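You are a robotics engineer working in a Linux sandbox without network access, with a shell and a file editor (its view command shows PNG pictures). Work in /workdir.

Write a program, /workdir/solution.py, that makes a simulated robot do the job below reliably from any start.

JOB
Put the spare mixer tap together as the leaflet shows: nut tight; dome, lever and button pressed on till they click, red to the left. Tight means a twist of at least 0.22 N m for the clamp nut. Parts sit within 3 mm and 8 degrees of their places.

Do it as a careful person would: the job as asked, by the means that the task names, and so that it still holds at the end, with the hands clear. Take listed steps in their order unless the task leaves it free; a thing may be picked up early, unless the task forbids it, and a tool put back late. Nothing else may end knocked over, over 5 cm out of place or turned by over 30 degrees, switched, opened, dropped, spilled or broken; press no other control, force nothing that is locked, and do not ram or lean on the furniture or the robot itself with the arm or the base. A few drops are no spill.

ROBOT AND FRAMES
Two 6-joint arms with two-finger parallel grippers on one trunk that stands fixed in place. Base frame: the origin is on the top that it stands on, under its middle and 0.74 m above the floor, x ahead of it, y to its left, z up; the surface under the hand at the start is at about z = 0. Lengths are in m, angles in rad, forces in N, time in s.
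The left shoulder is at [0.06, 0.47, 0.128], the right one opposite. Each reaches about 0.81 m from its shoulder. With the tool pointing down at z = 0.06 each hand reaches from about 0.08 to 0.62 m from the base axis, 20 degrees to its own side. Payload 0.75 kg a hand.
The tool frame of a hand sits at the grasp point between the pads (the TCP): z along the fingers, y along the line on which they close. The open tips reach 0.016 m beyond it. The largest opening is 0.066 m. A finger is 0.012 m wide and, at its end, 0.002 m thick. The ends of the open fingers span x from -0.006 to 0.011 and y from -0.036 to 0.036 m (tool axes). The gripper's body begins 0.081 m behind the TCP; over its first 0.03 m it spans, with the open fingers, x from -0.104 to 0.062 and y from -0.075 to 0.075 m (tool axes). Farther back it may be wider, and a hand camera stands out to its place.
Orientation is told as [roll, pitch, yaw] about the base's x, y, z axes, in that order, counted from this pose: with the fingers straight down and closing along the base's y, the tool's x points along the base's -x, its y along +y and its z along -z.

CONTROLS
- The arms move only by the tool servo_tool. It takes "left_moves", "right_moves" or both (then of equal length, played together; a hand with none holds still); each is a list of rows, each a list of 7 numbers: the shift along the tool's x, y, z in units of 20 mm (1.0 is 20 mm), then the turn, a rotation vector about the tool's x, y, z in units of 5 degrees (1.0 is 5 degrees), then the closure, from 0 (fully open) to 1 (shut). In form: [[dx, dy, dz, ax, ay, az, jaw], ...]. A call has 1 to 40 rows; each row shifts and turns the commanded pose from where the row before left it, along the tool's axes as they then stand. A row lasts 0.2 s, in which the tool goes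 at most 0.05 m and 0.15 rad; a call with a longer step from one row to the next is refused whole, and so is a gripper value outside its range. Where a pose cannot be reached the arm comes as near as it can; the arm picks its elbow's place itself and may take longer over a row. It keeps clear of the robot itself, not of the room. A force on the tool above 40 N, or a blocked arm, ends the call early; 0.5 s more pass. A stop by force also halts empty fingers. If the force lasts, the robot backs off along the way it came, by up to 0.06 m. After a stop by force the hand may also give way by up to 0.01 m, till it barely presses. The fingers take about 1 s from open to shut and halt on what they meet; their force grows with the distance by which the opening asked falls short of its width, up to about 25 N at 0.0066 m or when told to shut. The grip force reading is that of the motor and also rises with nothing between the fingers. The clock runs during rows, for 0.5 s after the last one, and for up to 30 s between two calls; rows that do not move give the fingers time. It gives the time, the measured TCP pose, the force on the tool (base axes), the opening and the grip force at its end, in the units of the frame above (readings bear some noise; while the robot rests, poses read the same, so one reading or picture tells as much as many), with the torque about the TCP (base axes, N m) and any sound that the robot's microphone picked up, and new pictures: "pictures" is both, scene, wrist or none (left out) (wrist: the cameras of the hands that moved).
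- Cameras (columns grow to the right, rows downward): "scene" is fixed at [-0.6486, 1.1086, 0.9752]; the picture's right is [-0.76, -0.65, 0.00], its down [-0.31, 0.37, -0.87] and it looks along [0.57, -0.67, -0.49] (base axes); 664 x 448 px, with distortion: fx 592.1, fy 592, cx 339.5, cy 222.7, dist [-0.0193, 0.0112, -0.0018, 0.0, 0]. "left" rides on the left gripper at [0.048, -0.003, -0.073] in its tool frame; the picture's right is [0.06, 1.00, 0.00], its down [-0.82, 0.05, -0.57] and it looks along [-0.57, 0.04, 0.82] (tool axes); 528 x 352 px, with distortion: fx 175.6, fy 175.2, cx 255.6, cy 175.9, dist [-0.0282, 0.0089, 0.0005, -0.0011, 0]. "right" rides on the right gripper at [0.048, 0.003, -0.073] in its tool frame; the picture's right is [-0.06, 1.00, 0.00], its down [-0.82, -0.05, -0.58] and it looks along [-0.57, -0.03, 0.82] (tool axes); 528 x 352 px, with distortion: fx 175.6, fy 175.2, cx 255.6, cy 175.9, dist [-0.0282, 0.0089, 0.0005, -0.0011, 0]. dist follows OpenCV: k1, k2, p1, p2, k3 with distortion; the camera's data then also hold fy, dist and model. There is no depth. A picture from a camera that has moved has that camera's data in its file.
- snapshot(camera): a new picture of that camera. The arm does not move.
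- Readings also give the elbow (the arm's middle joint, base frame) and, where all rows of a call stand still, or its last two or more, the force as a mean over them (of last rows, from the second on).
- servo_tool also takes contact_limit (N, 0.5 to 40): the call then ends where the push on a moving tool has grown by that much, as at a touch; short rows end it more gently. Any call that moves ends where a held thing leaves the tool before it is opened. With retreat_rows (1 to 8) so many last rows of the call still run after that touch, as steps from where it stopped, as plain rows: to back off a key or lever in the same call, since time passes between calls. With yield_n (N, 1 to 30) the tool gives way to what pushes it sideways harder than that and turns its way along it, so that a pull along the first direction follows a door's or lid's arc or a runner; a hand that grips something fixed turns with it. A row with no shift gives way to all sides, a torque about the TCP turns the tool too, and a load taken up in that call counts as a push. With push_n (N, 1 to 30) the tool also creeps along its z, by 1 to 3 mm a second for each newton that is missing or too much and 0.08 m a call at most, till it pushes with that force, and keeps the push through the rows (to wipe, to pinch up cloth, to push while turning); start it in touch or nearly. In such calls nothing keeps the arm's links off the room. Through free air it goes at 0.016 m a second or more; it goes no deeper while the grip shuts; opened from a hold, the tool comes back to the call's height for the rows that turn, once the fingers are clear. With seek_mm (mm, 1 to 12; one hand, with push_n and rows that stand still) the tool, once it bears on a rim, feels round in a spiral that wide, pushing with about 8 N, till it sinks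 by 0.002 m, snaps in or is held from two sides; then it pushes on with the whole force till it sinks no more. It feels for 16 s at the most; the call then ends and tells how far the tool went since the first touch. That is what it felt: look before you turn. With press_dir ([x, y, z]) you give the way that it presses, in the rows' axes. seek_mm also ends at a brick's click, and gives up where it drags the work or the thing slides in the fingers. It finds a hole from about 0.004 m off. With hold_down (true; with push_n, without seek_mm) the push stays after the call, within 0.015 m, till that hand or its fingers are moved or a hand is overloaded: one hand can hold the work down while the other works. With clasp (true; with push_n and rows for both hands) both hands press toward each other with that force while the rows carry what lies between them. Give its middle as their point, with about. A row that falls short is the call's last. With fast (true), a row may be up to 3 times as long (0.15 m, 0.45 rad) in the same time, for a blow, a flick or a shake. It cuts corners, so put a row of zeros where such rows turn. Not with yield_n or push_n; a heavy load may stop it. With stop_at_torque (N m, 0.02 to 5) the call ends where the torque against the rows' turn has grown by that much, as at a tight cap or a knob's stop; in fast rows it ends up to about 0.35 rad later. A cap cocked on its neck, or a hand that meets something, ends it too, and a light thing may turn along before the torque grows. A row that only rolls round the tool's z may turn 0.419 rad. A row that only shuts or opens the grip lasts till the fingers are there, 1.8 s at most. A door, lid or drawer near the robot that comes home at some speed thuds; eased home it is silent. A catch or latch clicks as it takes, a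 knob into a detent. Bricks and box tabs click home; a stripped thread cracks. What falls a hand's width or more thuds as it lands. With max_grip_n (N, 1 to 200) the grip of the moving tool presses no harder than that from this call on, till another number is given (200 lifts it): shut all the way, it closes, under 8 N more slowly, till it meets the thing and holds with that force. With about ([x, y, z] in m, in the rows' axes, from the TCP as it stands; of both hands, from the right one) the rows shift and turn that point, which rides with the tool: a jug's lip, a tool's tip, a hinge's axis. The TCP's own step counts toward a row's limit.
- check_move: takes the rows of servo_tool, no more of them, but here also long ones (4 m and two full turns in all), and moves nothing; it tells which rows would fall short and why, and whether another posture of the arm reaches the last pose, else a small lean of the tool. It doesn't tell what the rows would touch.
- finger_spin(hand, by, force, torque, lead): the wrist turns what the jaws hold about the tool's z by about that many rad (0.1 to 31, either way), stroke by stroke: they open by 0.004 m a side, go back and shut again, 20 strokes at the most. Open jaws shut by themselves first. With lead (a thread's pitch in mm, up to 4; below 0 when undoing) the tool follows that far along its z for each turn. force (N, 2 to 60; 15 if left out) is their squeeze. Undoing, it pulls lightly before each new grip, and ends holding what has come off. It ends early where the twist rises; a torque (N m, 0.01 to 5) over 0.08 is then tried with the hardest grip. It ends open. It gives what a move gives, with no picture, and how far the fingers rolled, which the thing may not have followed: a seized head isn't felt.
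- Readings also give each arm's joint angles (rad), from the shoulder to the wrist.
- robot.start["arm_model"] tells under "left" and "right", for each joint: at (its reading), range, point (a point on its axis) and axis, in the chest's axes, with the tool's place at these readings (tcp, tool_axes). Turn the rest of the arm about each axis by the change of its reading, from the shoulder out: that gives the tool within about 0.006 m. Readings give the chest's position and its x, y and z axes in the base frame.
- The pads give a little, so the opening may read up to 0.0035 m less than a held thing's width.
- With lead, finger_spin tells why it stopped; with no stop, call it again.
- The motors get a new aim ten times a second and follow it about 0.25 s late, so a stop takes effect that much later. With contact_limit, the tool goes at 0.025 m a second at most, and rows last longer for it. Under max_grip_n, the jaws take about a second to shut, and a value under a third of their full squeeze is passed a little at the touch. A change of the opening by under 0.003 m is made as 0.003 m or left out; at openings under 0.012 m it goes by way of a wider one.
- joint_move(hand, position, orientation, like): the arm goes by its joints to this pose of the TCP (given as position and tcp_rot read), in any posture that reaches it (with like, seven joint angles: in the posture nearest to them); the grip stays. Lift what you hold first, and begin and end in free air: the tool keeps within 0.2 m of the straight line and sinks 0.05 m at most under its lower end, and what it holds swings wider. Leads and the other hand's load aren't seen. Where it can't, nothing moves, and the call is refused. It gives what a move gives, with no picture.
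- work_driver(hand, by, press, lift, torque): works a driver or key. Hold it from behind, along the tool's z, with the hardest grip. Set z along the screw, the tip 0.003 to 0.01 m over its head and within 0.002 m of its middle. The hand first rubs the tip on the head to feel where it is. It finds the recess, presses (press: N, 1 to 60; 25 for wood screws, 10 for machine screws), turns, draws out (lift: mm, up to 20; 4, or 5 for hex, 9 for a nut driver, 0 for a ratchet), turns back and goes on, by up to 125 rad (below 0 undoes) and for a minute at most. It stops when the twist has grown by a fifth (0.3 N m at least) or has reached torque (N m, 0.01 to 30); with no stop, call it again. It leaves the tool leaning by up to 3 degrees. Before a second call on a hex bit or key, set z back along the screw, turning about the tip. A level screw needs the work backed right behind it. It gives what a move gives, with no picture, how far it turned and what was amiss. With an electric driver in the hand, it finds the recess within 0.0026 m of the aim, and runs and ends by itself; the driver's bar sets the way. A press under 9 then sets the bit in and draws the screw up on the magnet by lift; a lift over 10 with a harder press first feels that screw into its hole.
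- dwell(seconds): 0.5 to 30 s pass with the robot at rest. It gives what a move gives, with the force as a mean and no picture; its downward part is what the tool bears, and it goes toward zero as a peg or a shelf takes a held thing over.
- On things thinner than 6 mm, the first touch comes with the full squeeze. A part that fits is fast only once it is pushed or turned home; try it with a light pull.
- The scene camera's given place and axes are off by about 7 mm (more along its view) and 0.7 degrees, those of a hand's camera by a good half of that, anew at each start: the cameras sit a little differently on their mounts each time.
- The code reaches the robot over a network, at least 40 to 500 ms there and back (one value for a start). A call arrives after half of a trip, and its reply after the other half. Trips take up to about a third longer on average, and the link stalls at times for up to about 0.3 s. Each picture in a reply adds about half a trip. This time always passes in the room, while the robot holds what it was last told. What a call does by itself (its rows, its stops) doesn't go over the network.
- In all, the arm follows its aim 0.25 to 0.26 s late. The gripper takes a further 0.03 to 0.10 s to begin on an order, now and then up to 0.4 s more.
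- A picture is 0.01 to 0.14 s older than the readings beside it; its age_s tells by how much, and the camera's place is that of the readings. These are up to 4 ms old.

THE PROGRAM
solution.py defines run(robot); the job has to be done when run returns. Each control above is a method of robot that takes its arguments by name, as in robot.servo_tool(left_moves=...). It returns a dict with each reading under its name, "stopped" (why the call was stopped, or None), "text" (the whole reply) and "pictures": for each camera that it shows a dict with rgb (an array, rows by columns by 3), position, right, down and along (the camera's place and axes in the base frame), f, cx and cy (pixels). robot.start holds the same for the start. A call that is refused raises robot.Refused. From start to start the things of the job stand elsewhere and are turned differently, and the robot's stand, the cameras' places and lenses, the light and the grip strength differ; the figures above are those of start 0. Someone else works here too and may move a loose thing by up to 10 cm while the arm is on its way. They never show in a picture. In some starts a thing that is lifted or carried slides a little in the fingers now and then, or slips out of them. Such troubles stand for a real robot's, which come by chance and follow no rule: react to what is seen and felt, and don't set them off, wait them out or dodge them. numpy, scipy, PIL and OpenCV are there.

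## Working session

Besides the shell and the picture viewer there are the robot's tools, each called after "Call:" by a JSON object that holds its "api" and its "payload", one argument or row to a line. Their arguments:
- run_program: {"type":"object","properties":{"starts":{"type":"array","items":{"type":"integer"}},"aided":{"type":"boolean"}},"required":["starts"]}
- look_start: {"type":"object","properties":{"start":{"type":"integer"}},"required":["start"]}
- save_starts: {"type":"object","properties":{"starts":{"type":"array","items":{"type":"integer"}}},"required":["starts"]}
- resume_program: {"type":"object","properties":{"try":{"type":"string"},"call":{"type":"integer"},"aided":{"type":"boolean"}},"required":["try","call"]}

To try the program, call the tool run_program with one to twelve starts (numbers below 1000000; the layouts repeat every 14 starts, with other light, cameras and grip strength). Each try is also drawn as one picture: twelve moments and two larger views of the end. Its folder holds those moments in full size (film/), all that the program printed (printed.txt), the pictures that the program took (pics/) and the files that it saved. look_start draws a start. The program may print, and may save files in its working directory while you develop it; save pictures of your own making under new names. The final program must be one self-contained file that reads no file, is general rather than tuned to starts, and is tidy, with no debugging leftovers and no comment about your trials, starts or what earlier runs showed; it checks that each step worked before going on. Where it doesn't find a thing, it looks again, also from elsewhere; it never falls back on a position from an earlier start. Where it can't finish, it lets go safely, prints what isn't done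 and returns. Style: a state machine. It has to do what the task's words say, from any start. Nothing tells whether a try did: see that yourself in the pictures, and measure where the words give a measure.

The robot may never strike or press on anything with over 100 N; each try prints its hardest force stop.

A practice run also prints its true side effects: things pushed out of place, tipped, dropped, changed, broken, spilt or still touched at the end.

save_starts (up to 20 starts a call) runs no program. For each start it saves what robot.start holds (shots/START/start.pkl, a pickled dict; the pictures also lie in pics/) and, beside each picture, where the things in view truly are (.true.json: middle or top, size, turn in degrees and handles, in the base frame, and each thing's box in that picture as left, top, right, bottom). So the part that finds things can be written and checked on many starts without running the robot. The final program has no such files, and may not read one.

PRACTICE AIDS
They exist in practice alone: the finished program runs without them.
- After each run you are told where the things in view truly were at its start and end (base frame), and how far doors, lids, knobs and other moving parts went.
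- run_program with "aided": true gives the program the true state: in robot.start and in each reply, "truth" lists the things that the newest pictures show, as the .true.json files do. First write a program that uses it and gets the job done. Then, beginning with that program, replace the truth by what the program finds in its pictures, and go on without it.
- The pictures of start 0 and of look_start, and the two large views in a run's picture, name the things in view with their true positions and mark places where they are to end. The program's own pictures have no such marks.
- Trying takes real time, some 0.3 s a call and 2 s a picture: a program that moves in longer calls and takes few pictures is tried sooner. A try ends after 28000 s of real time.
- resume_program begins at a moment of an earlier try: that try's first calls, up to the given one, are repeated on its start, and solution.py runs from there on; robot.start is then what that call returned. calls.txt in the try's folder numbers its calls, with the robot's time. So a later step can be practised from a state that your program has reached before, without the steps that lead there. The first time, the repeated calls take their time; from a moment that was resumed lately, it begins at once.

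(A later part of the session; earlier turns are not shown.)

View /workdir/v/a.png

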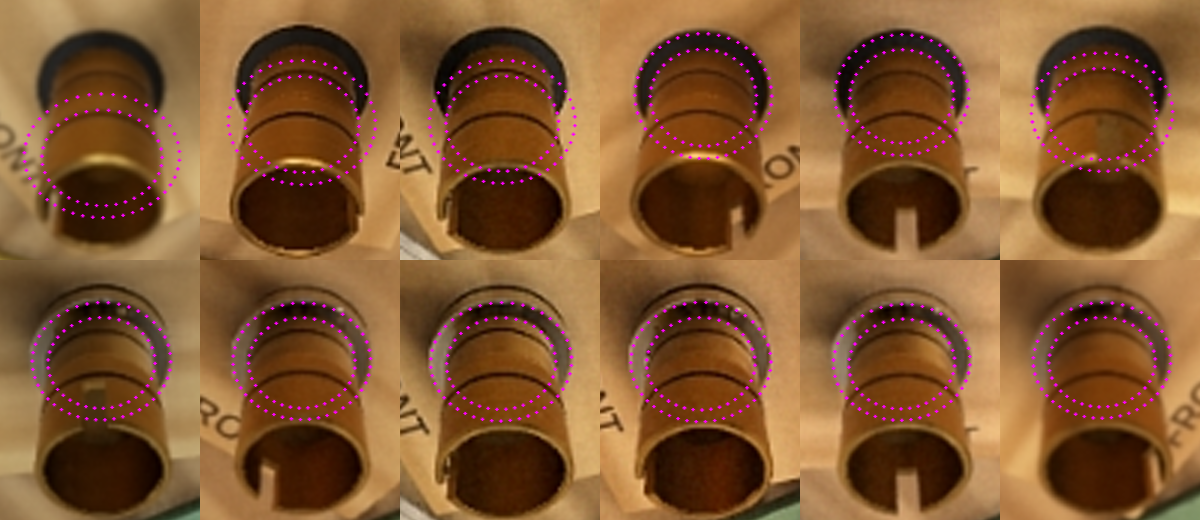

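```bash
cd /workdir && wc src/*.py && cat src/k_job.py
```

```text
  106   387  2889 src/a_geom.py
  178  1206  9690 src/b_shapes.py
  145  1050  8037 src/c_shot.py
  105   386  3782 src/d_belief.py
  143   735  6758 src/e_hand.py
  125   820  6788 src/e_move.py
  124   788  6346 src/f_track.py
   89   630  4921 src/g_search.py
  241  1681 12726 src/h_parts.py
  551  2432 23169 src/k_job.py
 1807 10115 85106 total
# ---------------------------------------------------------------- the job

class State(Enum):
    SURVEY = auto()
    FIND = auto()
    PICK = auto()
    CARRY = auto()
    SET = auto()
    FASTEN = auto()
    CHECK = auto()
    RECOVER = auto()
    GIVE_UP = auto()
    CLEAR = auto()
    DONE = auto()


class Job:
    """Each state is the method of its name, and returns the next state."""

    MOST_TROUBLES = 8       # with one part

    def __init__(self, robot):
        self.robot = robot
        belief = Belief()
        self.hands = [Hand(robot, side, belief) for side in ("left", "right")]
        self.bench = Bench(belief)
        self.hand, self.tap, self.piece = self.hands[0], self.bench.tap, self.bench.piece
        self.waiting = list(PARTS)
        self.state = State.SURVEY
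        self.begin_part()

    def begin_part(self):
        self.part = self.waiting[0]
        self.bench.take_up(self.part)
        self.last_seen = np.array([330.0, 250 * self.part.side, 0])
        self.turn = 0.0             # of the piece on the tap
        self.picked_at = None
        self.fastened = False
        self.troubles = self.carries = 0

    def run(self):
        while self.state is not State.DONE:
            self.step()
        if self.waiting:
            print("Not done:", ", ".join(part.name for part in self.waiting))

    def step(self):
        try:
            self.state = getattr(self, self.state.name.lower())()
        except (Trouble, self.robot.Refused) as trouble:
            print(f"{self.part.name}, {self.state.name.lower()}: {trouble}")
            self.troubles += 1
            onward = State.RECOVER if self.troubles <= self.MOST_TROUBLES else State.GIVE_UP
            self.state = {State.GIVE_UP: State.CLEAR, State.CLEAR: State.DONE}.get(self.state, onward)

    # -------- states

    def survey(self):
        for hand in self.hands:
            shot = Shot(hand, self.robot.start["pictures"][hand.side])
            calibrate(shot)
            self.bench.survey(shot)
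        return State.FIND

    def find(self):
        if not self.tap.known:
            self.look_for(self.tap, np.array([330.0, 0, 0]))
        self.piece.forget()
        try:
            self.look_for(self.piece, self.last_seen)
        except Trouble:
            if self.carries and self.is_on_tap():
                return State.FASTEN
            self.troubles += 3
            raise
        self.last_seen = self.piece.pose()[:3, 3]
        if self.part.shape is CARTRIDGE:
            self.find_key()
        return State.PICK

    def pick(self):
        part, piece = self.part, self.piece
        favoured = (0, 0, 0.9, -0.9, 1.6)[self.troubles % 5]
        plans = [(best_grip(hand, self.bench, part, part.grips, favoured), hand) for hand in self.hands]
        plans = [(plan[0] + 0.3 * (hand.sign * self.last_seen[1] < 0), plan[1], hand) for plan, hand in plans if plan]
        if not plans:
            raise Trouble("no hand can take it to the tap")
        _, axes, hand = min(plans, key=lambda plan: plan[0])
        self.use(hand)
        hand.gap = WIDEST
        over = part.height - part.hold + part.depth

        def goal(gap):
            """The open hand with a gap between its tips and the piece."""
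            return raised(grip_pose(part, piece.pose(), axes), over + min(gap, 15)) @ pose(-UP * max(gap - 15, 0))

        self.travel(goal(100))
        self.look(piece)
        hand.move(goal(45))
        self.look(piece)
        if part.pad and tilt_of(piece.pose()) < 0.1:
            self.settle()
        if part.shape is SEAL:
            axes = self.free_seal()
        hand.move(goal(12), pace=10)
        self.look(piece)
        hand.gap = part.approach
        hand.move(goal(4), pace=4, onward=True)
        hand.home_in(goal(-over), 2.5 if part.pad else 1.2)
        self.look()
        upright = pose(piece.pose()[:3, 3]) @ turned(yaw_of(piece.pose()))
        hand.grip(0, part.force)
        if part.shape is SEAL:
            piece.put(inverse(grip_pose(part, upright, axes)) @ upright, doubt(2, 2, 0.06), hand)
        else:
            piece.hand_over(hand, doubt(1.2, 0.6, 0.02, 0.03))
        self.feel()
        self.picked_at = hand.pose()
        hand.move(raised(self.picked_at, 7), pace=3)
        hand.move(raised(self.picked_at, 45), pace=10, onward=True)
        piece.loosen(doubt(0.3, 0.3, 0.03, 0.01))
        self.look(piece)
        self.carries = 0
        return State.CARRY

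    def carry(self):
        hand = self.hand
        self.carries += 1
        for _ in range(3):
            plan = best_turn(hand, self.bench, self.part, self.piece.local(), 0.5)
            if plan is None:
                raise Trouble("the tap is out of reach with this grip")
            self.turn = plan[1]
            self.travel(self.holding_at(self.bench.clearance()))
            self.tap.loosen(doubt(2, 0, 0, 0.02))
            self.piece.loosen(doubt(0.3, 0.3, 0.02, 0.01))
            if self.look(self.piece)[self.tap]:
                return State.SET
            self.look_for(self.tap, self.tap.pose()[:3, 3])
            self.use(hand)
        raise Trouble("the tap is not seen under it")

    def set(self):
        hand, part = self.hand, self.part
        hand.move(self.holding_at(part.rim + 14), pace=6)
        self.look(self.piece, self.tap)
        for shift, twist in (((0, 0), 0), ((0, 0), 0), ((0.7, 0), 2), ((-0.7, 0), -2), ((0, 0.7), 4), ((0, -0.7), -4)):
            def goal(height):
                return self.holding_at(height, shift, np.radians(twist))

            for gap in (9, 7):
                hand.move(goal(part.rim + gap), pace=3, onward=True)
                self.look(self.piece, self.tap)
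            if self.lay_seal() if part.shape is SEAL else self.slide_on(goal):
                return State.FASTEN
            hand.move(goal(part.rim + 9), pace=4)
            self.tap.loosen(doubt(1, 0, 0, 0.01))
            self.piece.loosen(doubt(0.7, 1, 0.03, 0.02))
            self.look(self.piece, self.tap)
        raise Trouble("it does not go onto the tap")

    def fasten(self):
        part = self.part
        if part.shape is NUT:
            self.fastened = self.screw()
        elif part.clicks:
            if part.shape is BUTTON and not self.fastened:
                self.swing()
            self.fastened = self.fastened or self.press(50)
        else:
            if part.rest > part.seat or not self.is_seated():
                self.press(42 if part.rest > part.seat else 22)
            if part.shape is SPOUT:
                self.swing()
            self.fastened = True
        return State.CHECK

    def check(self):
        part, bench = self.part, self.bench
        self.inspect()
        turn = yaw_of(self.piece.local())
        if not self.is_seated():
            raise Trouble("it is not down in its place")
        if not self.fastened:
            raise Trouble("it is not fast")
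        if abs(turn) > 0.1 and (part.keyed or part.shape is SPOUT):
            raise Trouble("it does not face the front")
        bench.seated.append((part, self.resting(part.seat, turn)))
        bench.restack()
        self.piece.forget()
        self.waiting.pop(0)
        if not self.waiting:
            return State.CLEAR
        self.begin_part()
        return State.FIND

    def recover(self):
        hand, piece = self.hand, self.piece
        if piece.parent is hand and self.holds():
            if self.carries < 2:
                return State.CARRY
            self.put_down()
        if piece.known:
            self.last_seen = piece.pose()[:3, 3]
        at_tap = piece.parent and np.hypot(*(self.last_seen - self.tap.pose()[:3, 3])[:2]) < 45
        if piece.parent is hand:
            piece.forget()
        hand.grip(hand.opening + 14)
        self.withdraw()
        return State.FASTEN if at_tap and self.is_on_tap() else State.FIND

    def give_up(self):
        if self.piece.parent is self.hand and self.holds():
            self.put_down()
        return State.CLEAR

    def clear(self):
        self.hand.grip(WIDEST)
        self.park()
        return State.DONE

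    # -------- getting about

    def lowest(self, tool):
        """The height of the fingertips or of the foot of their load."""
        height = placed(tool, TIPS)[2]
        return min(height, (tool @ self.piece.local())[2, 3]) if self.piece.parent is self.hand else height

    def level(self):
        """The height at which the hand passes over all things."""
        top = self.part.rest + self.part.height if self.piece.parent is self.tap else 0
        return max(self.bench.clearance(), top + MARGIN)

    def lifted(self, tool):
        above = raised(tool, max(self.level() - self.lowest(tool), 0))
        return above if self.hand.posture(above) is not None else self.hand.stance(placed(above, TIPS))

    def withdraw(self):
        self.hand.move(self.lifted(self.hand.pose()), pace=12)

    def travel(self, goal):
        if goal is None:
            raise Trouble("a place is out of reach")
        self.hand.move(self.lifted(self.hand.pose()), self.lifted(goal), goal)

    def park(self):
        hand = self.hand
        place = pose((230, 300 * hand.sign, 230), tool_axes(-0.6 * hand.sign, 0))
        if np.linalg.norm(difference(place, hand.pose())[:3]) > 30:
            self.travel(place)

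    def use(self, hand):
        """Works on with this hand, and has the other out of its way."""
        self.hand = self.hands[hand is self.hands[0]]
        self.park()
        self.hand = hand

    # -------- looking

    def look(self, *needed):
        found = self.bench.update(self.hand.shot())
        if self.piece.parent is self.hand:
            self.feel()
        for thing in needed:
            if not found[thing]:
                raise Trouble(f"the {thing.name} is not seen where it should be")
        return found

    def look_for(self, thing, guess):
        """Takes the empty hands from view to view, those near a guess first, till they have found a thing."""
        views = [(hand, pose((x, y * hand.sign, 210), tool_axes(0, 0))) for hand in self.hands
                 for x in (190, 280, 370, 450) for y in (60, 250, 380) if self.piece.parent is not hand]
        views = sorted((view for view in views if view[0].reaches(view[1])),
                       key=lambda view: np.abs(view[1][:2, 3] - guess[:2]) @ [1, 0.7])
        for hand, view in views:
            self.use(hand)
            hand.gap = WIDEST
            self.travel(view)
            shot = hand.shot()
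            found = self.bench.survey(shot)
            if found[thing] or thing is self.piece and self.bench.spot(thing, shot, self.part.pad):
                return
        raise Trouble(f"the {thing.name} is nowhere to be seen")

    def settle(self):
        """Decides from its height whether the piece is on its pad."""
        frame = self.piece.pose()
        floor = self.bench.floor(frame[None, :3, 3])[0]
        surprise = min((floor + pad - frame[2, 3] for pad in (0, self.part.pad)), key=abs)
        self.piece.belief.measure(np.linalg.solve(twist_map(frame), self.piece.jacobian())[2:3], [surprise], [0.3])

    def find_key(self):
        """Tells where the cartridge has its key, by looking at its flank from side after side."""
        hand, piece = self.hand, self.piece
        for side in np.radians([180, 90, 270, 0, 135, 225, 45, 315]):
            middle, yaw = piece.pose()[:3, 3], side + np.pi / 2
            yaw += np.pi * (abs(wrap(yaw - hand.outward(middle))) > np.pi / 2)
            view = pose(middle + 125 * heading(side) + 35 * heading(yaw) + UP * 110, tool_axes(yaw, 0))
            if hand.reaches(view) and self.bench.leaves_room(view) and hand.clears_body(view):
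                self.travel(view)
                shot = hand.shot()
                turn = key_turn(shot, piece.pose()) if self.bench.update(shot)[piece] else None
                if turn is not None:
                    piece.put(piece.pose() @ turned(turn), doubt(2, 0.3, 0.003, 0.05))
                    self.bench.update(shot)
                    return
        raise Trouble("the cartridge's key is not seen")

    def view_tap(self):
        """Looks at the tap aslant.  Returns the picture and what was found in it."""
        for _ in range(2):
            above = self.bench.on_axis(self.level())
            self.withdraw()
            self.hand.gap = WIDEST
            self.travel(self.hand.stance(above - 70 * heading(self.hand.outward(above))))
            self.tap.loosen(doubt(1.5, 0, 0, 0.015))
            shot = self.hand.shot()
            found = self.bench.update(shot)
            if found[self.tap]:
                return shot, found
            self.look_for(self.tap, above)
        raise Trouble("the tap is not seen")

    def inspect(self):
        if not self.is_on_tap():
            raise Trouble("it is not seen on the tap")

    def is_on_tap(self):
        shot, found = self.view_tap()
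        return found[self.piece] or self.bench.spot_on_tap(self.part, shot, self.turn)

    def is_seated(self):
        frame = self.piece.local()
        return frame[2, 3] < self.part.seat + 3 and tilt_of(frame) < 0.12

    # -------- handling

    def regard(self, grips):
        plan = best_grip(self.hand, self.bench, self.part, grips)
        if plan is None:
            raise Trouble("the hand cannot take it to the tap")
        return plan[1]

    def holds(self):
        return -4 < self.hand.opening - self.part.width < 3

    def feel(self):
        if not self.holds():
            raise Trouble("the fingers do not hold it")

    def free_seal(self):
        """Tips the seal off its peg with one finger, so that its wall can be pinched.  Returns the axes for that."""
        hand, piece = self.hand, self.piece
        middle, normal = piece.pose()[:3, 3], piece.pose()[:3, 2]
        tray_yaw = yaw_of(self.bench.trays[0].pose()) if self.bench.trays[0].known else 0
        yaw = tray_yaw + np.round((hand.outward(middle) - tray_yaw) / (np.pi / 6)) * np.pi / 6
        side, axes = heading(yaw - np.pi / 2), tool_axes(yaw, 0) @ rotation([-np.pi / 6, 0, 0])

        def finger_at(radius, height):
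            return pose(piece.pose()[:3, 3] + radius * side + UP * height - axes @ [3, -12, 16.5], axes)

        if tilt_of(piece.pose()) > 0.1:
            yaw = np.arctan2(normal[1], normal[0]) - np.pi / 2
        elif middle[2] > self.bench.floor(middle[None])[0] + 4:
            hand.gap = 24
            for step, pace in (((45, 38), 30), ((34, 10), 8)):
                hand.move(finger_at(*step), pace=pace)
                self.look(piece)
            for step in ((30, -4), (23.5, -4.5)):
                hand.move(finger_at(*step), pace=3, onward=True)
            hand.move(finger_at(23.5, 1), finger_at(18, 6), pace=2, onward=True)
            hand.move(finger_at(24, 8), finger_at(26, 23), pace=4)
            piece.put(pose(piece.pose()[:3, 3] - 7.5 * side, rotation(0.27 * np.cross(side, UP))), doubt(2, 1.5, 0.07))
        hand.gap = 20
        return self.regard([(yaw - yaw_of(piece.pose()), 0)])

    def resting(self, height, turn):
        """The piece's pose on the tap when it is let go."""
        return pose(UP * height) @ turned(turn) @ (SPOUT_DROOP if self.part.shape is SPOUT else np.eye(4))

    def holding_at(self, height, shift=(0, 0), twist=0.0):
        """The tool's pose that holds the piece upright at a height on the tap."""
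        return self.tap.pose() @ pose((*shift, height)) @ turned(self.turn + twist) @ inverse(self.piece.local())

    def lay_seal(self):
        """Lets the seal go in line with the rim, which the fingertips cannot pass.  Returns whether it did."""
        level = self.holding_at(BODY_TOP)
        toward_fingers = unit((placed(level, TIPS) - self.bench.on_axis(BODY_TOP)) * [1, 1, 0])
        goal = pose(0.8 * toward_fingers + UP * (self.bench.on_axis(BODY_TOP)[2] - self.lowest(level) + 2.7)) @ level
        self.hand.home_in(goal, 1.8, 0.7, 10)
        if not self.hand.is_at(goal, 1.0, 2.5):
            return False
        self.let_go(self.part.rest, doubt(1, 1.5, 0.1))
        self.inspect()
        return True

    def slide_on(self, goal):
        """Lowers the piece onto the tap.  Returns whether it went on, and is let go."""
        hand, part, clicks = self.hand, self.part, self.hand.clicks
        if not hand.is_at(goal(part.rim + 5), 0.6, 4):
            hand.home_in(goal(part.rim + 5), 4, 0.6)
        height = hand.sink(goal, part.rim + 4, part.rest - 2, 12)
        self.fastened = hand.clicks > clicks
        self.feel()
        if height < min(part.rest + 4, max(part.rim - 4, part.rest + 2.5)):
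            self.let_go(part.rest, doubt(0.3, 1.5, 0.006, 0.05))
            self.inspect()
        elif part.rest == part.seat and height < part.rim - 4:
            self.let_go(height, doubt(0.3, 1, 0.02, 0.05))
            self.piece.forget()
            self.inspect()
        else:
            return False
        return True

    def let_go(self, height, sigmas):
        """Opens, and takes the piece to be at this height on the tap."""
        frame = self.resting(height, yaw_of(inverse(self.tap.pose()) @ self.piece.pose()))
        self.hand.grip(self.part.width + (9 if self.part.shape is SEAL else 14))
        self.piece.put(frame, sigmas, self.tap)

    def put_down(self):
        """Sets what the hand still holds down where it came from, and opens."""
        self.travel(raised(self.picked_at, 20))
        self.hand.sink(lambda height: raised(self.picked_at, height), 20, -8, 6)
        self.piece.forget()
        self.hand.grip(self.part.width + 14)
        self.withdraw()

    def over_tap(self):
        """Brings a hand over the tap that need not lean far, its fingers along the slope of the piece if it has one.

        Returns the tool's axes."""
        above, normal, options = self.bench.on_axis(self.level()), self.piece.pose()[:3, 2], []
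        for hand in self.hands:
            for roll in (0, 0.5, -0.5, 1, -1, 1.5, -1.5) if tilt_of(self.piece.pose()) > 0.06 else (0,):
                yaw = hand.outward(above) + roll
                tool = hand.stance(above, yaw)
                if tool is not None:
                    cost = np.arccos(-tool[2, 2]) + 0.1 * (hand is not self.hand) + 0.1 * abs(roll)
                    options.append((cost + 3 * abs(normal @ heading(yaw)), hand, tool))
        if not options:
            raise Trouble("the tap is out of reach")
        _, hand, tool = min(options, key=lambda option: option[0])
        self.use(hand)
        hand.gap = WIDEST
        self.travel(tool)
        self.look(self.tap)
        return tool[:3, :3]

    def press(self, lead):
        """Presses the piece down with both fingertips; a ring that has caught on the rim is first pressed level.

        Returns whether it clicked."""
        axes = self.over_tap()
        hand, part, piece = self.hand, self.part, self.piece
        gap, top = part.press

        def goal(height):
            return tips_at(self.bench.on_axis(height), axes)

        begin, clicks = max(piece.local()[2, 3] + part.height, BODY_TOP + 3) + 6, hand.clicks
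        caught = gap == RIM_GAP and tilt_of(piece.local()) > 0.2 and piece.local()[2, 3] > BODY_TOP - 15
        hand.gap = gap - 7 * caught
        hand.move(goal(begin + 9), pace=8)
        self.look(self.tap)
        hand.home_in(goal(begin), 4)
        height = begin
        if caught:
            height = hand.sink(goal, begin, BODY_TOP - 6, 8)
            hand.grip(gap)
        height = hand.sink(goal, height, part.seat + top - 12, lead, 10 if part.clicks and self.troubles else 4)
        hand.move(goal(begin + 9), pace=10)
        stuck = height - top > part.seat + 3
        piece.put(self.resting(height - top if stuck else part.seat, yaw_of(piece.local())),
                  doubt(0.3, 3, 0.15, 0.02) if stuck else doubt(0.3, 1.5, 0.006, 0.02), self.tap)
        return hand.clicks > clicks

    def stroke(self, turn, rise, pitch, **options):
        """Grips the piece round the tap's axis and turns it by as much of a turn as the wrist allows.

        Returns how far it turned, and whether it came to a stop that held at a second try."""
        hand, part = self.hand, self.part
        outward, height = hand.outward(self.tap.pose()[:3, 3]), self.piece.local()[2, 3]

        def goal(yaw, above):
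            return grip_pose(part, self.tap.pose() @ pose(UP * (height + rise + above)), tool_axes(yaw, lean))

        for lean, half in [(0, 2.4)] + [(lean, half) for lean in LEANS[1:] for half in (1.3, 0.9)]:
            if hand.reaches(*(goal(outward + roll, 14) for roll in (-half, 0, half))):
                break
        starts = outward + np.linspace(-half, half, 17)
        if part.shape is SPOUT:
            starts = starts[np.abs(np.sin(starts - yaw_of(self.piece.pose()))) > 0.65]
        ends = np.clip(starts + turn, outward - half, outward + half)
        best = np.argmax(np.abs(ends - starts) - 0.01 * np.abs(starts + ends - 2 * outward))
        start, end = starts[best], ends[best]

        def arc(first, last):
            return [goal(yaw, pitch * (yaw - start) / (2 * np.pi) - 1)
                    for yaw in np.linspace(first, last, int(abs(last - first) / 0.4) + 2)[1:]]

        def reached():
            return outward + wrap(tool_yaw(hand.pose()) - outward)

        hand.move(goal(outward, 14), goal(start, 14), pace=10)
        self.look(self.tap)
        hand.move(goal(start, 6), pace=4, onward=True)
        hand.home_in(goal(start, 0), 2.2)
        hand.grip(0)
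        self.feel()
        before, firm = reached(), False
        if hand.move(*arc(start, end), pace=3, onward=True, **options):
            stop = reached()
            firm = hand.move(*arc(stop, max(stop - 0.5, outward - 2.8)), pace=3, onward=True, **options)
        self.feel()
        done = reached() - before
        hand.grip(WIDEST)
        hand.move(goal(reached(), 14), goal(outward, 14), pace=8)
        frame = self.resting(max(height + pitch * done / (2 * np.pi), part.seat), yaw_of(self.piece.local()) + done)
        self.piece.put(frame, doubt(0.3, 0.5, 0.006, 0.06), self.tap)
        self.tap.loosen(doubt(2, 0, 0, 0.03))
        return done, firm

    def screw(self):
        """Turns the nut down till it is tight.  Returns whether it is."""
        self.over_tap()
        total = 0.0
        while total > -12 * np.pi:
            done, firm = self.stroke(-2 * np.pi, 1.5, NUT_PITCH, stop_at_torque=NUT_TORQUE)
            total += min(done, -1)
            if firm:
                return True
        return False

    def swing(self):
        """Turns the spout or the button till it faces the front."""
        for _ in range(4):
            turn = yaw_of(self.piece.local())
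            if abs(turn) < 0.045:
                break
            self.over_tap()
            if self.part.shape is SPOUT:
                self.stroke(swing_to_front(self.tap.pose(), turn) if abs(turn) > 0.5 else -turn, -2, 0)
            else:
                self.stroke(-turn, 1, 0)
            self.inspect()


def run(robot):
    Job(robot).run()
```

```bash
cd /workdir && cat src/h_parts.py
```

```text
# ---------------------------------------------------------------- the parts, in the leaflet's order

RIM_GAP = 46        # the opening with which the fingertips pass just outside the tap's body
ANY_GRIP = tuple((angle, 0.0) for angle in np.radians(np.arange(0, 360, 15)))
ON_FLATS = tuple((angle, 0.0) for angle in np.radians([0, 90, 180, 270]))
ALONG_ARM = ((0.0, 0.0), (np.pi, 0.0))
ACROSS_HANDLE = tuple((np.radians(side + skew), abs(skew) / 300) for side in (90, -90) for skew in range(-30, 31, 10))


@dataclass(frozen=True)
class Part:
    name: str
    shape: Shape
    score: float            # the least match that counts as a sighting
    side: int               # 1 if it is laid out on the left, -1 on the right
    height: float
    rim: float              # height of its foot where it has to be in line with the tap,
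    rest: float             # where it is let go,
    seat: float             # and on the finished tap
    hold: float             # height on it at which it is gripped,
    depth: float            # how far the fingertips reach below that,
    width: float            # and the opening in the grip
    press: tuple            # the opening with which the fingertips press it down, and the height on it where they do
    grips: tuple = ANY_GRIP     # headings of the tool in the part's frame, each with a cost
    force: float = 200
    aside: float = 0.0      # distance of the grip from its axis
    pad: float = 0.0        # height of the pad that it is laid out on
    keyed: bool = False     # goes on in one direction only
    clicks: bool = False

    @property
    def approach(self):
        """The opening with which the fingers go round it."""
        return min(self.width + 15, WIDEST)


PARTS = [
    Part("base seal", SEAL, 1.0, 1, 4, 108, 107, 32, 2, 3.2, 5, (RIM_GAP, 4), force=15, aside=24, pad=8),
    Part("chrome plinth", PLINTH, 0.88, -1, 10, 108, 36, 36, 7, 2, 54.7, (RIM_GAP, 10)),
    Part("lower bearing ring", RING, 1.0, 1, 5, 108, 46, 46, 2.5, 4.5, 52, (RIM_GAP, 5), force=15, pad=8),
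    Part("swivel spout", SPOUT, 0.8, 1, 40, 108, 51, 51, 36, 3, 52.5, (RIM_GAP, 40), ALONG_ARM),
    Part("upper bearing ring", RING, 1.0, 1, 5, 108, 91, 91, 2.5, 4.5, 52, (RIM_GAP, 5), force=15, pad=8),
    Part("cartridge", CARTRIDGE, 0.68, -1, 64, 108, 84, 74, 56, 4, 7.9, (17, 50), ON_FLATS, keyed=True),
    Part("clamp nut", NUT, 0.9, -1, 16, 113, 102, 97.3, 10, 4, 48, (36, 16)),
    Part("chrome dome", DOME, 0.76, -1, 22, 114, 101, 100, 8, 3, 55.4, (29, 22), clicks=True),
    Part("lever", LEVER, 0.85, -1, 28, 138, 124.5, 123.5, 10, 5, 42.8, (24, 23), ACROSS_HANDLE, keyed=True, clicks=True),
    Part("index button", BUTTON, 0.95, 1, 11, 152, 147, 146, 7, 2, 23, (6, 11), keyed=True, clicks=True),
]
NUT_PITCH, NUT_TORQUE = 1.5, 0.3
SPOUT_DROOP = pose(axes=rotation([0.025, 0, 0]))        # on the tap, under the weight of its arm
MARGIN = 28.0       # between the top of the tap and what passes over it


def hanging(low, tilt):
    """The pose on the tap of a ring that has caught on the rim, with its low side toward a heading."""
    middle = (20.7 - 21.2 * np.cos(tilt)) * heading(low) + UP * (BODY_TOP - 21 * np.sin(tilt))
    return pose(middle, rotation(tilt * np.cross(UP, heading(low))))


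# ---------------------------------------------------------------- the table

class Bench:
    """The trays, the tap as far as it is built, and the one piece that is being worked on."""

    def __init__(self, belief):
        self.belief = belief
        self.trays = [Thing(belief, paint + " tray", tray(paint), 0.6) for paint in ("green", "yellow")]
        self.tap = Thing(belief, "tap body", BODY, 0.8)
        self.piece = Thing(belief, None, None, None)
        self.landmarks = self.trays + [self.tap]
        self.things = self.landmarks + [self.piece]
        self.seated = []        # each part on the tap, with its pose there

    def take_up(self, part):
        self.piece.forget()
        self.piece.name, self.piece.shape, self.piece.score = part.name, part.shape, part.score

    def restack(self):
        """Gives the tap the shape that it has with the seated parts on it.  Thin ones blur into the stack."""
        shapes = [(part.shape if part.height > 20 or number > len(self.seated) - 3 else replace(part.shape, edges=[])).moved(frame)
                  for number, (part, frame) in enumerate(self.seated)]
        self.tap.shape = replace(sum(shapes, BODY), paints=[BODY.paints[-1], shapes[-1].paints[0]])
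        self.tap.score = 0.5

    def clearance(self):
        """The height at which fingertips and loads pass over the tap."""
        tops = [BODY_TOP] + [frame[2, 3] + part.height for part, frame in self.seated]
        return max(tops) + MARGIN

    def on_axis(self, height):
        return placed(self.tap.pose(), UP * height)

    def floor(self, points):
        """The height of what lies under each point."""
        heights = np.zeros(len(points))
        for thing, size, top in zip(self.landmarks, [(97, 137), (97, 137), (90, 70)], [TRAY_FLOOR, TRAY_FLOOR, BOARD_TOP]):
            if thing.known:
                heights[(np.abs(placed(inverse(thing.pose()), points)[:, :2]) < size).all(1)] = top
        return heights

    def behind_tap(self, points, eye, margin):
        back = inverse(self.tap.pose())
        return any(replace(tube, inner=0).hides(placed(back, points), placed(back, eye), margin).any()
                   for tube in self.tap.shape.tubes)

    def leaves_room(self, tool):
        """Whether an open gripper in this pose keeps off the tap."""
        corners = np.array([(4, 36, 10), (4, 44, -5), (-10, 51, -25), (15, 51, -25), (-104, 75, -81), (62, 75, -81)])
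        hull = placed(tool, np.vstack([corners, corners * [1, -1, 1], corners[4:] * [1, 0, 1]]))
        return not self.behind_tap(hull, tool[:3, 3] + UP * 1000, 6)

    def straddles(self, tool, gap):
        """Whether fingertips with this gap in this pose meet the rim of a tray or the edge of the board."""
        tips = placed(tool, [(x, y, 17) for x in (-6, 11) for y in np.linspace(-gap / 2 - 7, gap / 2 + 7, 9)])
        return np.ptp(self.floor(tips)) > 0 and tips[:, 2].min() < BOARD_TOP + 4

    def slips(self, thing):
        """How a thing may have moved unnoticed: a little, and a lot."""
        if thing.parent is self.tap:
            return doubt(0, 1.5, 0.005, 0.06), doubt(1.5, 5, 0.12, 0.15)
        if thing.parent:
            return doubt(1.5, 1.5, 0.05, 0.05), doubt(4, 4, 0.15, 0.15)
        return doubt(4, 0, 0, 0.05), doubt(8, 4, 0.2, 0.12) if thing is self.piece else doubt(10, 0, 0, 0.12)

    def update(self, shot):
        """Follows all things in a picture.  Returns for each whether it was found, or None if it was out of view."""
        found = dict.fromkeys(self.things)
        for thing in self.things:
            if thing.known and np.linalg.norm(thing.pose()[:3, 3] - shot.hand.camera()[:3, 3]) < 480:
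                least = 0.55 if thing in self.trays or thing.shape is SEAL or thing.shape is RING else 0.45
                share = follow(thing, shot, self.things, least, self.slips(thing))
                found[thing] = None if share is None else share >= least
        turn = button_turn(shot, self.piece.pose()) if self.piece.shape is BUTTON and found[self.piece] else None
        if turn is not None:
            self.piece.loosen(doubt(0, 0, 0, abs(turn)))
            self.belief.measure(self.piece.seen_from(shot)[5:], [turn], [0.025])
        return found

    def spot(self, thing, shot, pad=0.0):
        """Searches a picture for a thing.  Returns whether it was found."""
        is_piece = thing is self.piece
        saved, base = self.belief.save(), thing.base

        def floor(points):
            return self.floor(points) + pad if is_piece else np.zeros(len(points))

        for score, frame in search(thing.shape, shot, floor, np.array([340.0, 0, 0]), 500):
            if score < thing.score or is_piece and self.behind_tap(frame[None, :3, 3], shot.hand.camera()[:3, 3], 3):
                continue
            sight(thing, shot, frame, doubt(0, 0.3 + 0.6 * pad, 0.003))
            if (track(thing, shot, self.things, 0.55) or 0) >= 0.55:
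                return True
            self.belief.restore(saved)
            thing.base = base
        return False

    def spot_on_tap(self, part, shot, turn):
        """Searches a picture for the piece at any height on the tap.  Returns whether it was found."""
        piece, saved, fits = self.piece, self.belief.save(), []
        paint = Shape([], part.shape.tubes, part.shape.paints[:1])
        frames = [pose(UP * height) for height in np.arange(part.seat, part.rim + 4, 4)]
        if part.press[0] == RIM_GAP and part.height <= 10:
            frames += [hanging(low * np.pi / 4, tilt) for low in range(8) for tilt in (0.22, 0.42)]
        for frame in frames:
            self.belief.restore(saved)
            sigmas = doubt(2, 2, 0.07, 0.15) if frame[2, 3] > part.rim - 10 else doubt(0.5, 2, 0.04, 0.15)
            piece.put(frame @ turned(turn), sigmas, self.tap)
            share = track(piece, shot, self.things, 0) or 0
            hidden = Shape([], self.tap.shape.tubes, []).moved(inverse(piece.local()))
            if piece.local()[2, 3] > part.seat - 2.5:
                fits.append((share + match(paint + hidden, shot, piece.pose(), np.zeros((1, 3)))[0], piece.base, self.belief.save()))
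        score, piece.base, best = max(fits, key=lambda fit: fit[0], default=(0, None, saved))
        self.belief.restore(best if score > 0.75 else saved)
        if score <= 0.75:
            piece.forget()
        return piece.known

    def survey(self, shot):
        """Follows the landmarks in a picture, and searches it for those that are not where they were."""
        found = self.update(shot)
        for thing in self.landmarks:
            if found[thing] is False or not thing.known:
                found[thing] = self.spot(thing, shot)
        return found


# ---------------------------------------------------------------- choosing a grip

def grip_pose(part, frame, axes):
    """The tool's pose that holds a part with the middle of the pads' ends."""
    point = placed(frame, UP * part.hold) - part.aside * unit(np.cross(frame[:3, 2], heading(tool_yaw(axes))))
    return pose(point - axes @ [3, 0, 16.5 - part.depth], axes)


def swing_to_front(tap, turn):
    """How far a spout with this turn on the tap has to swing, never by way of the far side."""
    front = wrap(yaw_of(tap) + np.pi / 2)
    return front - wrap(front + turn)


def best_turn(hand, bench, part, held, bend):
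    """The cost and the turn on the tap that suit an arm which holds a part so; None if it reaches none."""
    tap = bench.tap.pose()
    roll = tool_yaw(tap @ inverse(held)) - hand.outward(tap[:3, 3])
    turns = np.zeros(1) if part.keyed else np.r_[0, np.radians(np.arange(-60, 61, 20)) - roll]
    costs = 0.15 * np.abs(wrap(roll + turns))
    if part.shape is SPOUT:
        nozzle = tap[0, 3] + 150 * np.sin(yaw_of(tap) + turns)
        costs += 0.1 * np.abs(swing_to_front(tap, turns)) + 0.2 * (turns != 0) + np.maximum(nozzle - max(nozzle[0], 460), 0) / 50
    for cost, turn in sorted(zip(costs, turns)):
        if hand.reaches(*(tap @ pose(UP * z) @ turned(turn) @ inverse(held) for z in (bench.clearance(), part.rest)), bend=bend):
            return cost, turn
    return None


def best_grip(hand, bench, part, grips, favoured=0.0):
    """The cost and the tool's axes of the best grip on the piece, or None.  favoured is a roll of the wrist."""
    frame = bench.piece.pose()
    upright, outward = pose(frame[:3, 3]) @ turned(yaw_of(frame)), hand.outward(frame[:3, 3])
    options = [(lean + cost + 0.05 * abs(wrap(yaw_of(frame) + angle - outward - favoured)), angle, lean)
               for lean in LEANS for angle, cost in grips]
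    best, short = None, set()
    for cost, angle, lean in sorted(options):
        if best and cost > best[0] - 0.01:
            break
        axes = tool_axes(yaw_of(frame) + angle, lean)
        tool = grip_pose(part, upright, axes)
        if lean in short or not (bench.leaves_room(tool) and hand.reaches(tool, raised(tool, bench.clearance()))):
            continue
        turn = best_turn(hand, bench, part, inverse(tool) @ upright, 0.63)
        if turn is None and not part.keyed:
            short.add(lean)
        if turn is None:
            continue
        cost += turn[0] + bench.straddles(tool, part.approach)
        margins = (raised(tool, -8) @ turned(roll) for roll in (-0.1, 0.1))
        if (best is None or cost < best[0]) and hand.clears_body(raised(tool, 150), *margins):
            best = cost, axes
    return best
```

```bash
cd /workdir && cat src/e_hand.py src/e_move.py
```

```text
# ---------------------------------------------------------------- arms

JOINTS = [0, 1, 3, 4, 5, 6]
WIDEST = 66.0
LEANS = np.radians(np.arange(0, 41, 5))


class Chain:
    """An arm as its readings tell it."""

    def __init__(self, start, side):
        model, chest = start["arm_model"][side], np.array(start["chest position"])
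        self.rest = np.array(model["at"])[JOINTS]
        self.points = 1000 * (np.array(model["point"])[JOINTS] + chest)
        self.axes = unit(np.array(model["axis"])[JOINTS])
        self.tool = pose(1000 * (model["tcp"] + chest), Rotation.from_matrix(np.transpose(model["tool_axes"])).as_matrix())
        self.limits = np.array(model["range"])[JOINTS] + [0.12, -0.12]
        self.limits[2, 0] = 0.42

    def forward(self, joints):
        """The tool's pose, and a point on each joint's axis with that axis."""
        turn, shift, points, axes = np.eye(3), np.zeros(3), [], []
        for point, axis, angle in zip(self.points, self.axes, joints - self.rest):
            point, axis = turn @ point + shift, turn @ axis
            step = rotation(axis * angle)
            turn, shift = step @ turn, step @ (shift - point) + point
            points.append(point)
            axes.append(axis)
        return pose(shift, turn) @ self.tool, np.array(points), np.array(axes)

    def solve(self, goal, joints):
        """Joint angles near the given ones that bring the tool to the goal, or None."""
        scale = np.array([1, 1, 1, 300, 300, 300])
        for _ in range(40):
            tool, points, axes = self.forward(joints)
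            error = difference(goal, tool) * scale
            if np.abs(error).max() < 1e-3:
                return joints
            jacobian = np.vstack([np.cross(axes, tool[:3, 3] - points).T, 300 * axes.T])
            step = np.linalg.solve(jacobian.T @ jacobian + np.eye(6), jacobian.T @ error)
            joints = joints + step * min(1, 0.4 / np.abs(step).max())
        return None

    def loads(self, joints):
        """A rough measure, in N m, of the arm's weight on each joint."""
        tool, points, axes = self.forward(joints)
        middles = (points[1] + points[2]) / 2, (points[2] + points[4]) / 2, (points[4] + tool[:3, 3]) / 2
        return sum(0.0085 * (np.cross(UP, middle - points) * axes).sum(1) * (np.arange(6) <= last)
                   for middle, last in zip(middles, (1, 2, 5)))


class Arm:
    """Where a hand and its camera truly are."""

    WANDER = np.array([0.8, 0.8, 0.8, 0.004, 0.004, 0.004])

    def __init__(self, start, side, belief):
        self.side, self.belief = side, belief
        self.sign = 1 if side == "left" else -1
        self.chain = Chain(start, side)
        self.offset, self.sag = belief.add([0.03] * 6), belief.add([0.012] * 6)
        self.stand, self.wander = belief.add(doubt(3, 3, 0.006, 0.006)), belief.add(self.WANDER)
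        self.mounting = belief.add([4, 3, 4.5, 0.004, 0.004, 0.004])
        s = self.sign
        axes = np.transpose([(0.0599 * s, 0.9982, 0), (-0.8167, 0.0489 * s, -0.575), (-0.5739, 0.0346 * s, 0.8182)])
        self.drawn_mount = pose((47.6, -2.8 * s, -73.5), Rotation.from_matrix(axes).as_matrix())
        self.joints = self.chain.rest
        self.read(start)

    def read(self, reply):
        axes = Rotation.from_euler("xyz", reply[self.side + "_tcp_rot"]).as_matrix() @ FINGERS_DOWN
        self.reading = pose(1000 * np.array(reply[self.side + "_position"]), axes)
        self.opening = 1000 * reply[self.side + "_grip_width"]
        coarse = np.array(reply[self.side + "_joint angles"])[JOINTS]
        joints = self.chain.solve(self.reading, coarse)
        joints = coarse if joints is None else joints
        self.belief.fade(self.wander, np.exp(-np.linalg.norm(joints - self.joints) / 1.5 - 0.002), self.WANDER)
        self.joints, self.loads = joints, self.chain.loads(joints)

    def bent(self, joints, loads):
        return joints + self.belief.mean[self.offset] + self.belief.mean[self.sag] * loads

    def footing(self):
        shoulder = pose(self.chain.points[1])
        return shoulder @ nudge(self.belief.mean[self.stand]) @ inverse(shoulder)

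    def pose(self):
        tool = self.chain.forward(self.bent(self.joints, self.loads))[0]
        return self.footing() @ tool @ nudge(self.belief.mean[self.wander])

    def jacobian(self):
        _, points, axes = self.chain.forward(self.bent(self.joints, self.loads))
        result = np.zeros((6, Belief.SIZE))
        result[:, self.offset] = np.vstack([np.cross(points, axes).T, axes.T])
        result[:, self.sag] = result[:, self.offset] * self.loads
        result[:, self.stand] = twist_map(pose(self.chain.points[1]))
        result[:, self.wander] = twist_map(self.pose())
        return result

    def mount(self):
        error = self.belief.mean[self.mounting]
        return pose(self.drawn_mount[:3, 3] + error[:3], rotation(error[3:]) @ self.drawn_mount[:3, :3])

    def camera(self):
        return self.pose() @ self.mount()

    def camera_jacobian(self):
        result = self.jacobian()
        result[:, self.mounting] = twist_map(self.pose() @ pose(self.mount()[:3, 3]))
        return result

    def joints_for(self, goal, joints):
        """The readings, near the given ones, at which the tool is truly at the goal; None if out of reach."""
        wanted = inverse(self.footing()) @ goal @ inverse(nudge(self.belief.mean[self.wander]))
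        bent = self.chain.solve(wanted, joints)
        if bent is None:
            return None
        joints = bent
        for _ in range(3):
            joints = joints + bent - self.bent(joints, self.chain.loads(joints))
        inside = (joints > self.chain.limits[:, 0]) & (joints < self.chain.limits[:, 1])
        return joints if inside.all() else None

    def outward(self, point):
        """The heading from the shoulder to a point."""
        return np.arctan2(*(point - self.chain.points[1])[1::-1])

    def posture(self, goal):
        """As joints_for, from any posture."""
        outward = self.outward(goal[:3, 3])
        seed = np.array([-self.sign * outward, 0.1, 1.6, 0, 1.4, self.sign * wrap(tool_yaw(goal) - outward)])
        return self.joints_for(goal, seed)

    def reaches(self, *goals, bend=0.55):
        """Whether all these poses can be taken with this bend left in the elbow."""
        return all(joints is not None and joints[2] > bend for joints in map(self.posture, goals))

    def stance(self, point, yaw=None):
        """The most upright pose in reach that has the fingertips at a point, or None."""
        yaw = self.outward(point) if yaw is None else yaw
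        return next((tool for tool in (tips_at(point, tool_axes(yaw, lean)) for lean in LEANS) if self.reaches(tool)), None)


class Trouble(Exception):
    """A step did not go as planned."""


class Hand(Arm):
    """Moves an arm in true places, making up for the friction in its joints."""

    def __init__(self, robot, side, belief):
        super().__init__(robot.start, side, belief)
        self.robot = robot
        self.command = self.reading     # where the last row left the commanded pose
        self.slack = self.joints        # the command under which the joints rest without strain
        self.gap = WIDEST               # the opening that is asked of the fingers
        self.clicks = 0

    def rows(self, frames):
        """The rows that lead the commanded pose from frame to frame, as an argument of a call."""
        steps = [difference(end, start).reshape(2, 3) @ start[:3, :3] for start, end in zip(frames, frames[1:])]
        return {self.side + "_moves": [np.r_[shift / 20, np.degrees(turn) / 5, 1 - self.gap / WIDEST].tolist() for shift, turn in steps]}

    def send(self, commands, **options):
        """Plays commanded joint angles as rows.  Returns the last reply."""
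        frames = [self.command]
        for command in commands:
            last = frames[-1]
            shift, turn = difference(self.chain.forward(command)[0], last).reshape(2, 3)
            count = int(max(np.linalg.norm(shift) / 45, np.linalg.norm(turn) / 0.14)) + 1
            frames += [pose(last[:3, 3] + share * shift, rotation(share * turn) @ last[:3, :3]) for share in np.arange(1, count + 1) / count]
        for first in range(0, len(frames) - 1, 40):
            reply = self.robot.servo_tool(**self.rows(frames[first:first + 41]), **options)
            self.read(reply)
            self.command = frames[first:first + 41][-1]
            self.clicks += "snap" in str(reply.get("heard"))
            resting = self.joints + self.friction(self.joints)[0]
            if "now the measured" in reply["text"]:
                self.command, self.slack = self.reading, resting
            elif "out of reach" in reply["text"]:
                if np.linalg.norm(difference(self.command, self.chain.forward(resting)[0])[:3]) > 6:
                    self.command, self.slack = self.chain.forward(resting)[0], resting
                raise Trouble(f"the {self.side} arm cannot go there")
            if reply["stopped"]:
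                break
        return reply

    def clears_body(self, *goals):
        """Whether the arm would keep off the robot's own body on its way through these poses."""
        stops = [self.joints] + [joints for joints in map(self.posture, goals) if joints is not None]
        way = [self.chain.forward(joints)[0] for start, end in zip(stops, stops[1:]) for joints in np.linspace(start, end, 5)[1:]]
        return "robot's body" not in self.robot.check_move(**self.rows([self.command] + way))["text"]

    def shot(self):
        return Shot(self, self.send([self.slack], pictures="wrist")["pictures"][self.side])

    def grip(self, gap, force=200):
        self.gap = min(gap, WIDEST)
        self.send([self.slack], max_grip_n=force)

    def path(self, start, end, pace):
        """Joint angles along a straight line, in steps of about pace that start and end gently."""
        first, last = self.chain.forward(start)[0][:3, 3], self.chain.forward(end)[0][:3, 3]
        count = int(1.3 * max(np.linalg.norm(last - first) / pace, np.abs(end - start).max() / 0.13)) + 1
        shares = np.arange(1, count + 1) / count
        path = []
        for share in (shares + 0.5 - 0.5 * np.cos(np.pi * shares)) / 2:
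            between = start + share * (end - start)
            joints = self.chain.solve(pose(first + share * (last - first), self.chain.forward(between)[0][:3, :3]), between)
            path.append(between if joints is None or joints[2] < 0.35 else joints)
        return path

    def friction(self, joints):
        """The middle and half the width of the band in which a command leaves each joint at rest."""
        _, shoulder, elbow = self.chain.loads(joints)[:3]
        return (np.array([0, 11 - 2.35 * shoulder, 22 - 6.8 * elbow, 0, 0, 0]) / 1000,
                np.array([2.2, 7.5 + 1.6 * abs(shoulder), 7, 3.5, 3.5, 3.5]) / 1000)

    def move(self, *goals, pace=30.0, onward=False, **options):
        """Takes the tool through true poses to within a few mm.  Returns whether a force or a torque stopped it.

        An onward move keeps the strain that the last one left, and may meet something."""
        path = [self.joints]
        for goal in goals:
            joints = None if goal is None else self.posture(goal)
            if joints is None:
                raise Trouble(f"a place is out of the {self.side} hand's reach")
            path += self.path(path[-1], joints, pace)
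        strain = onward * (self.slack - self.joints - self.friction(self.joints)[0])
        commands, ahead = [], np.zeros(6)
        for before, joints in zip(path, path[1:]):
            (middle, half), step = self.friction(joints), joints - before
            ahead = ahead + (np.sign(step) * half - ahead) * (1 - np.exp(-np.abs(step) / 0.003))
            commands.append(joints + middle + strain + ahead)
        self.slack = path[-1] + middle + strain
        stopped = self.send(commands + [commands[-1], self.slack], **options)["stopped"]
        if stopped and (not onward or "left the tool" in stopped):
            raise Trouble(stopped)
        return bool(stopped)

    def is_at(self, goal, aside, leeway):
        error = difference(goal, self.pose())
        return np.hypot(error[0], error[1]) < aside and abs(error[2]) < leeway

    def home_in(self, goal, leeway, aside=1.1, tries=5):
        """Repeats short moves till the tool is less than a leeway over or under a goal, and less than aside from it."""
        for _ in range(tries):
            self.move(goal, pace=4, onward=True)
            if self.is_at(goal, aside, leeway):
                break

    def lead(self):
        """How far the command lies below the tool.  Each mm of it presses with about 0.7 N."""
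        return self.chain.forward(self.joints + self.friction(self.joints)[0])[0][2, 3] - self.command[2, 3]

    def sink(self, goal_at, height, end, lead, stride=4.0):
        """Goes down through goal_at(height) to the end, a click, or till it presses with that lead.  Returns the height."""
        clicks, step = self.clicks, stride
        for _ in range(30):
            wanted = max(end, height - step)
            stopped = self.move(goal_at(wanted), pace=0.75 * stride, onward=True)
            height = wanted + self.pose()[2, 3] - goal_at(wanted)[2, 3]
            if stopped or self.clicks > clicks or self.lead() > lead or height < end + 1:
                break
            step = stride if height > wanted + 2 else 12
        return height
```

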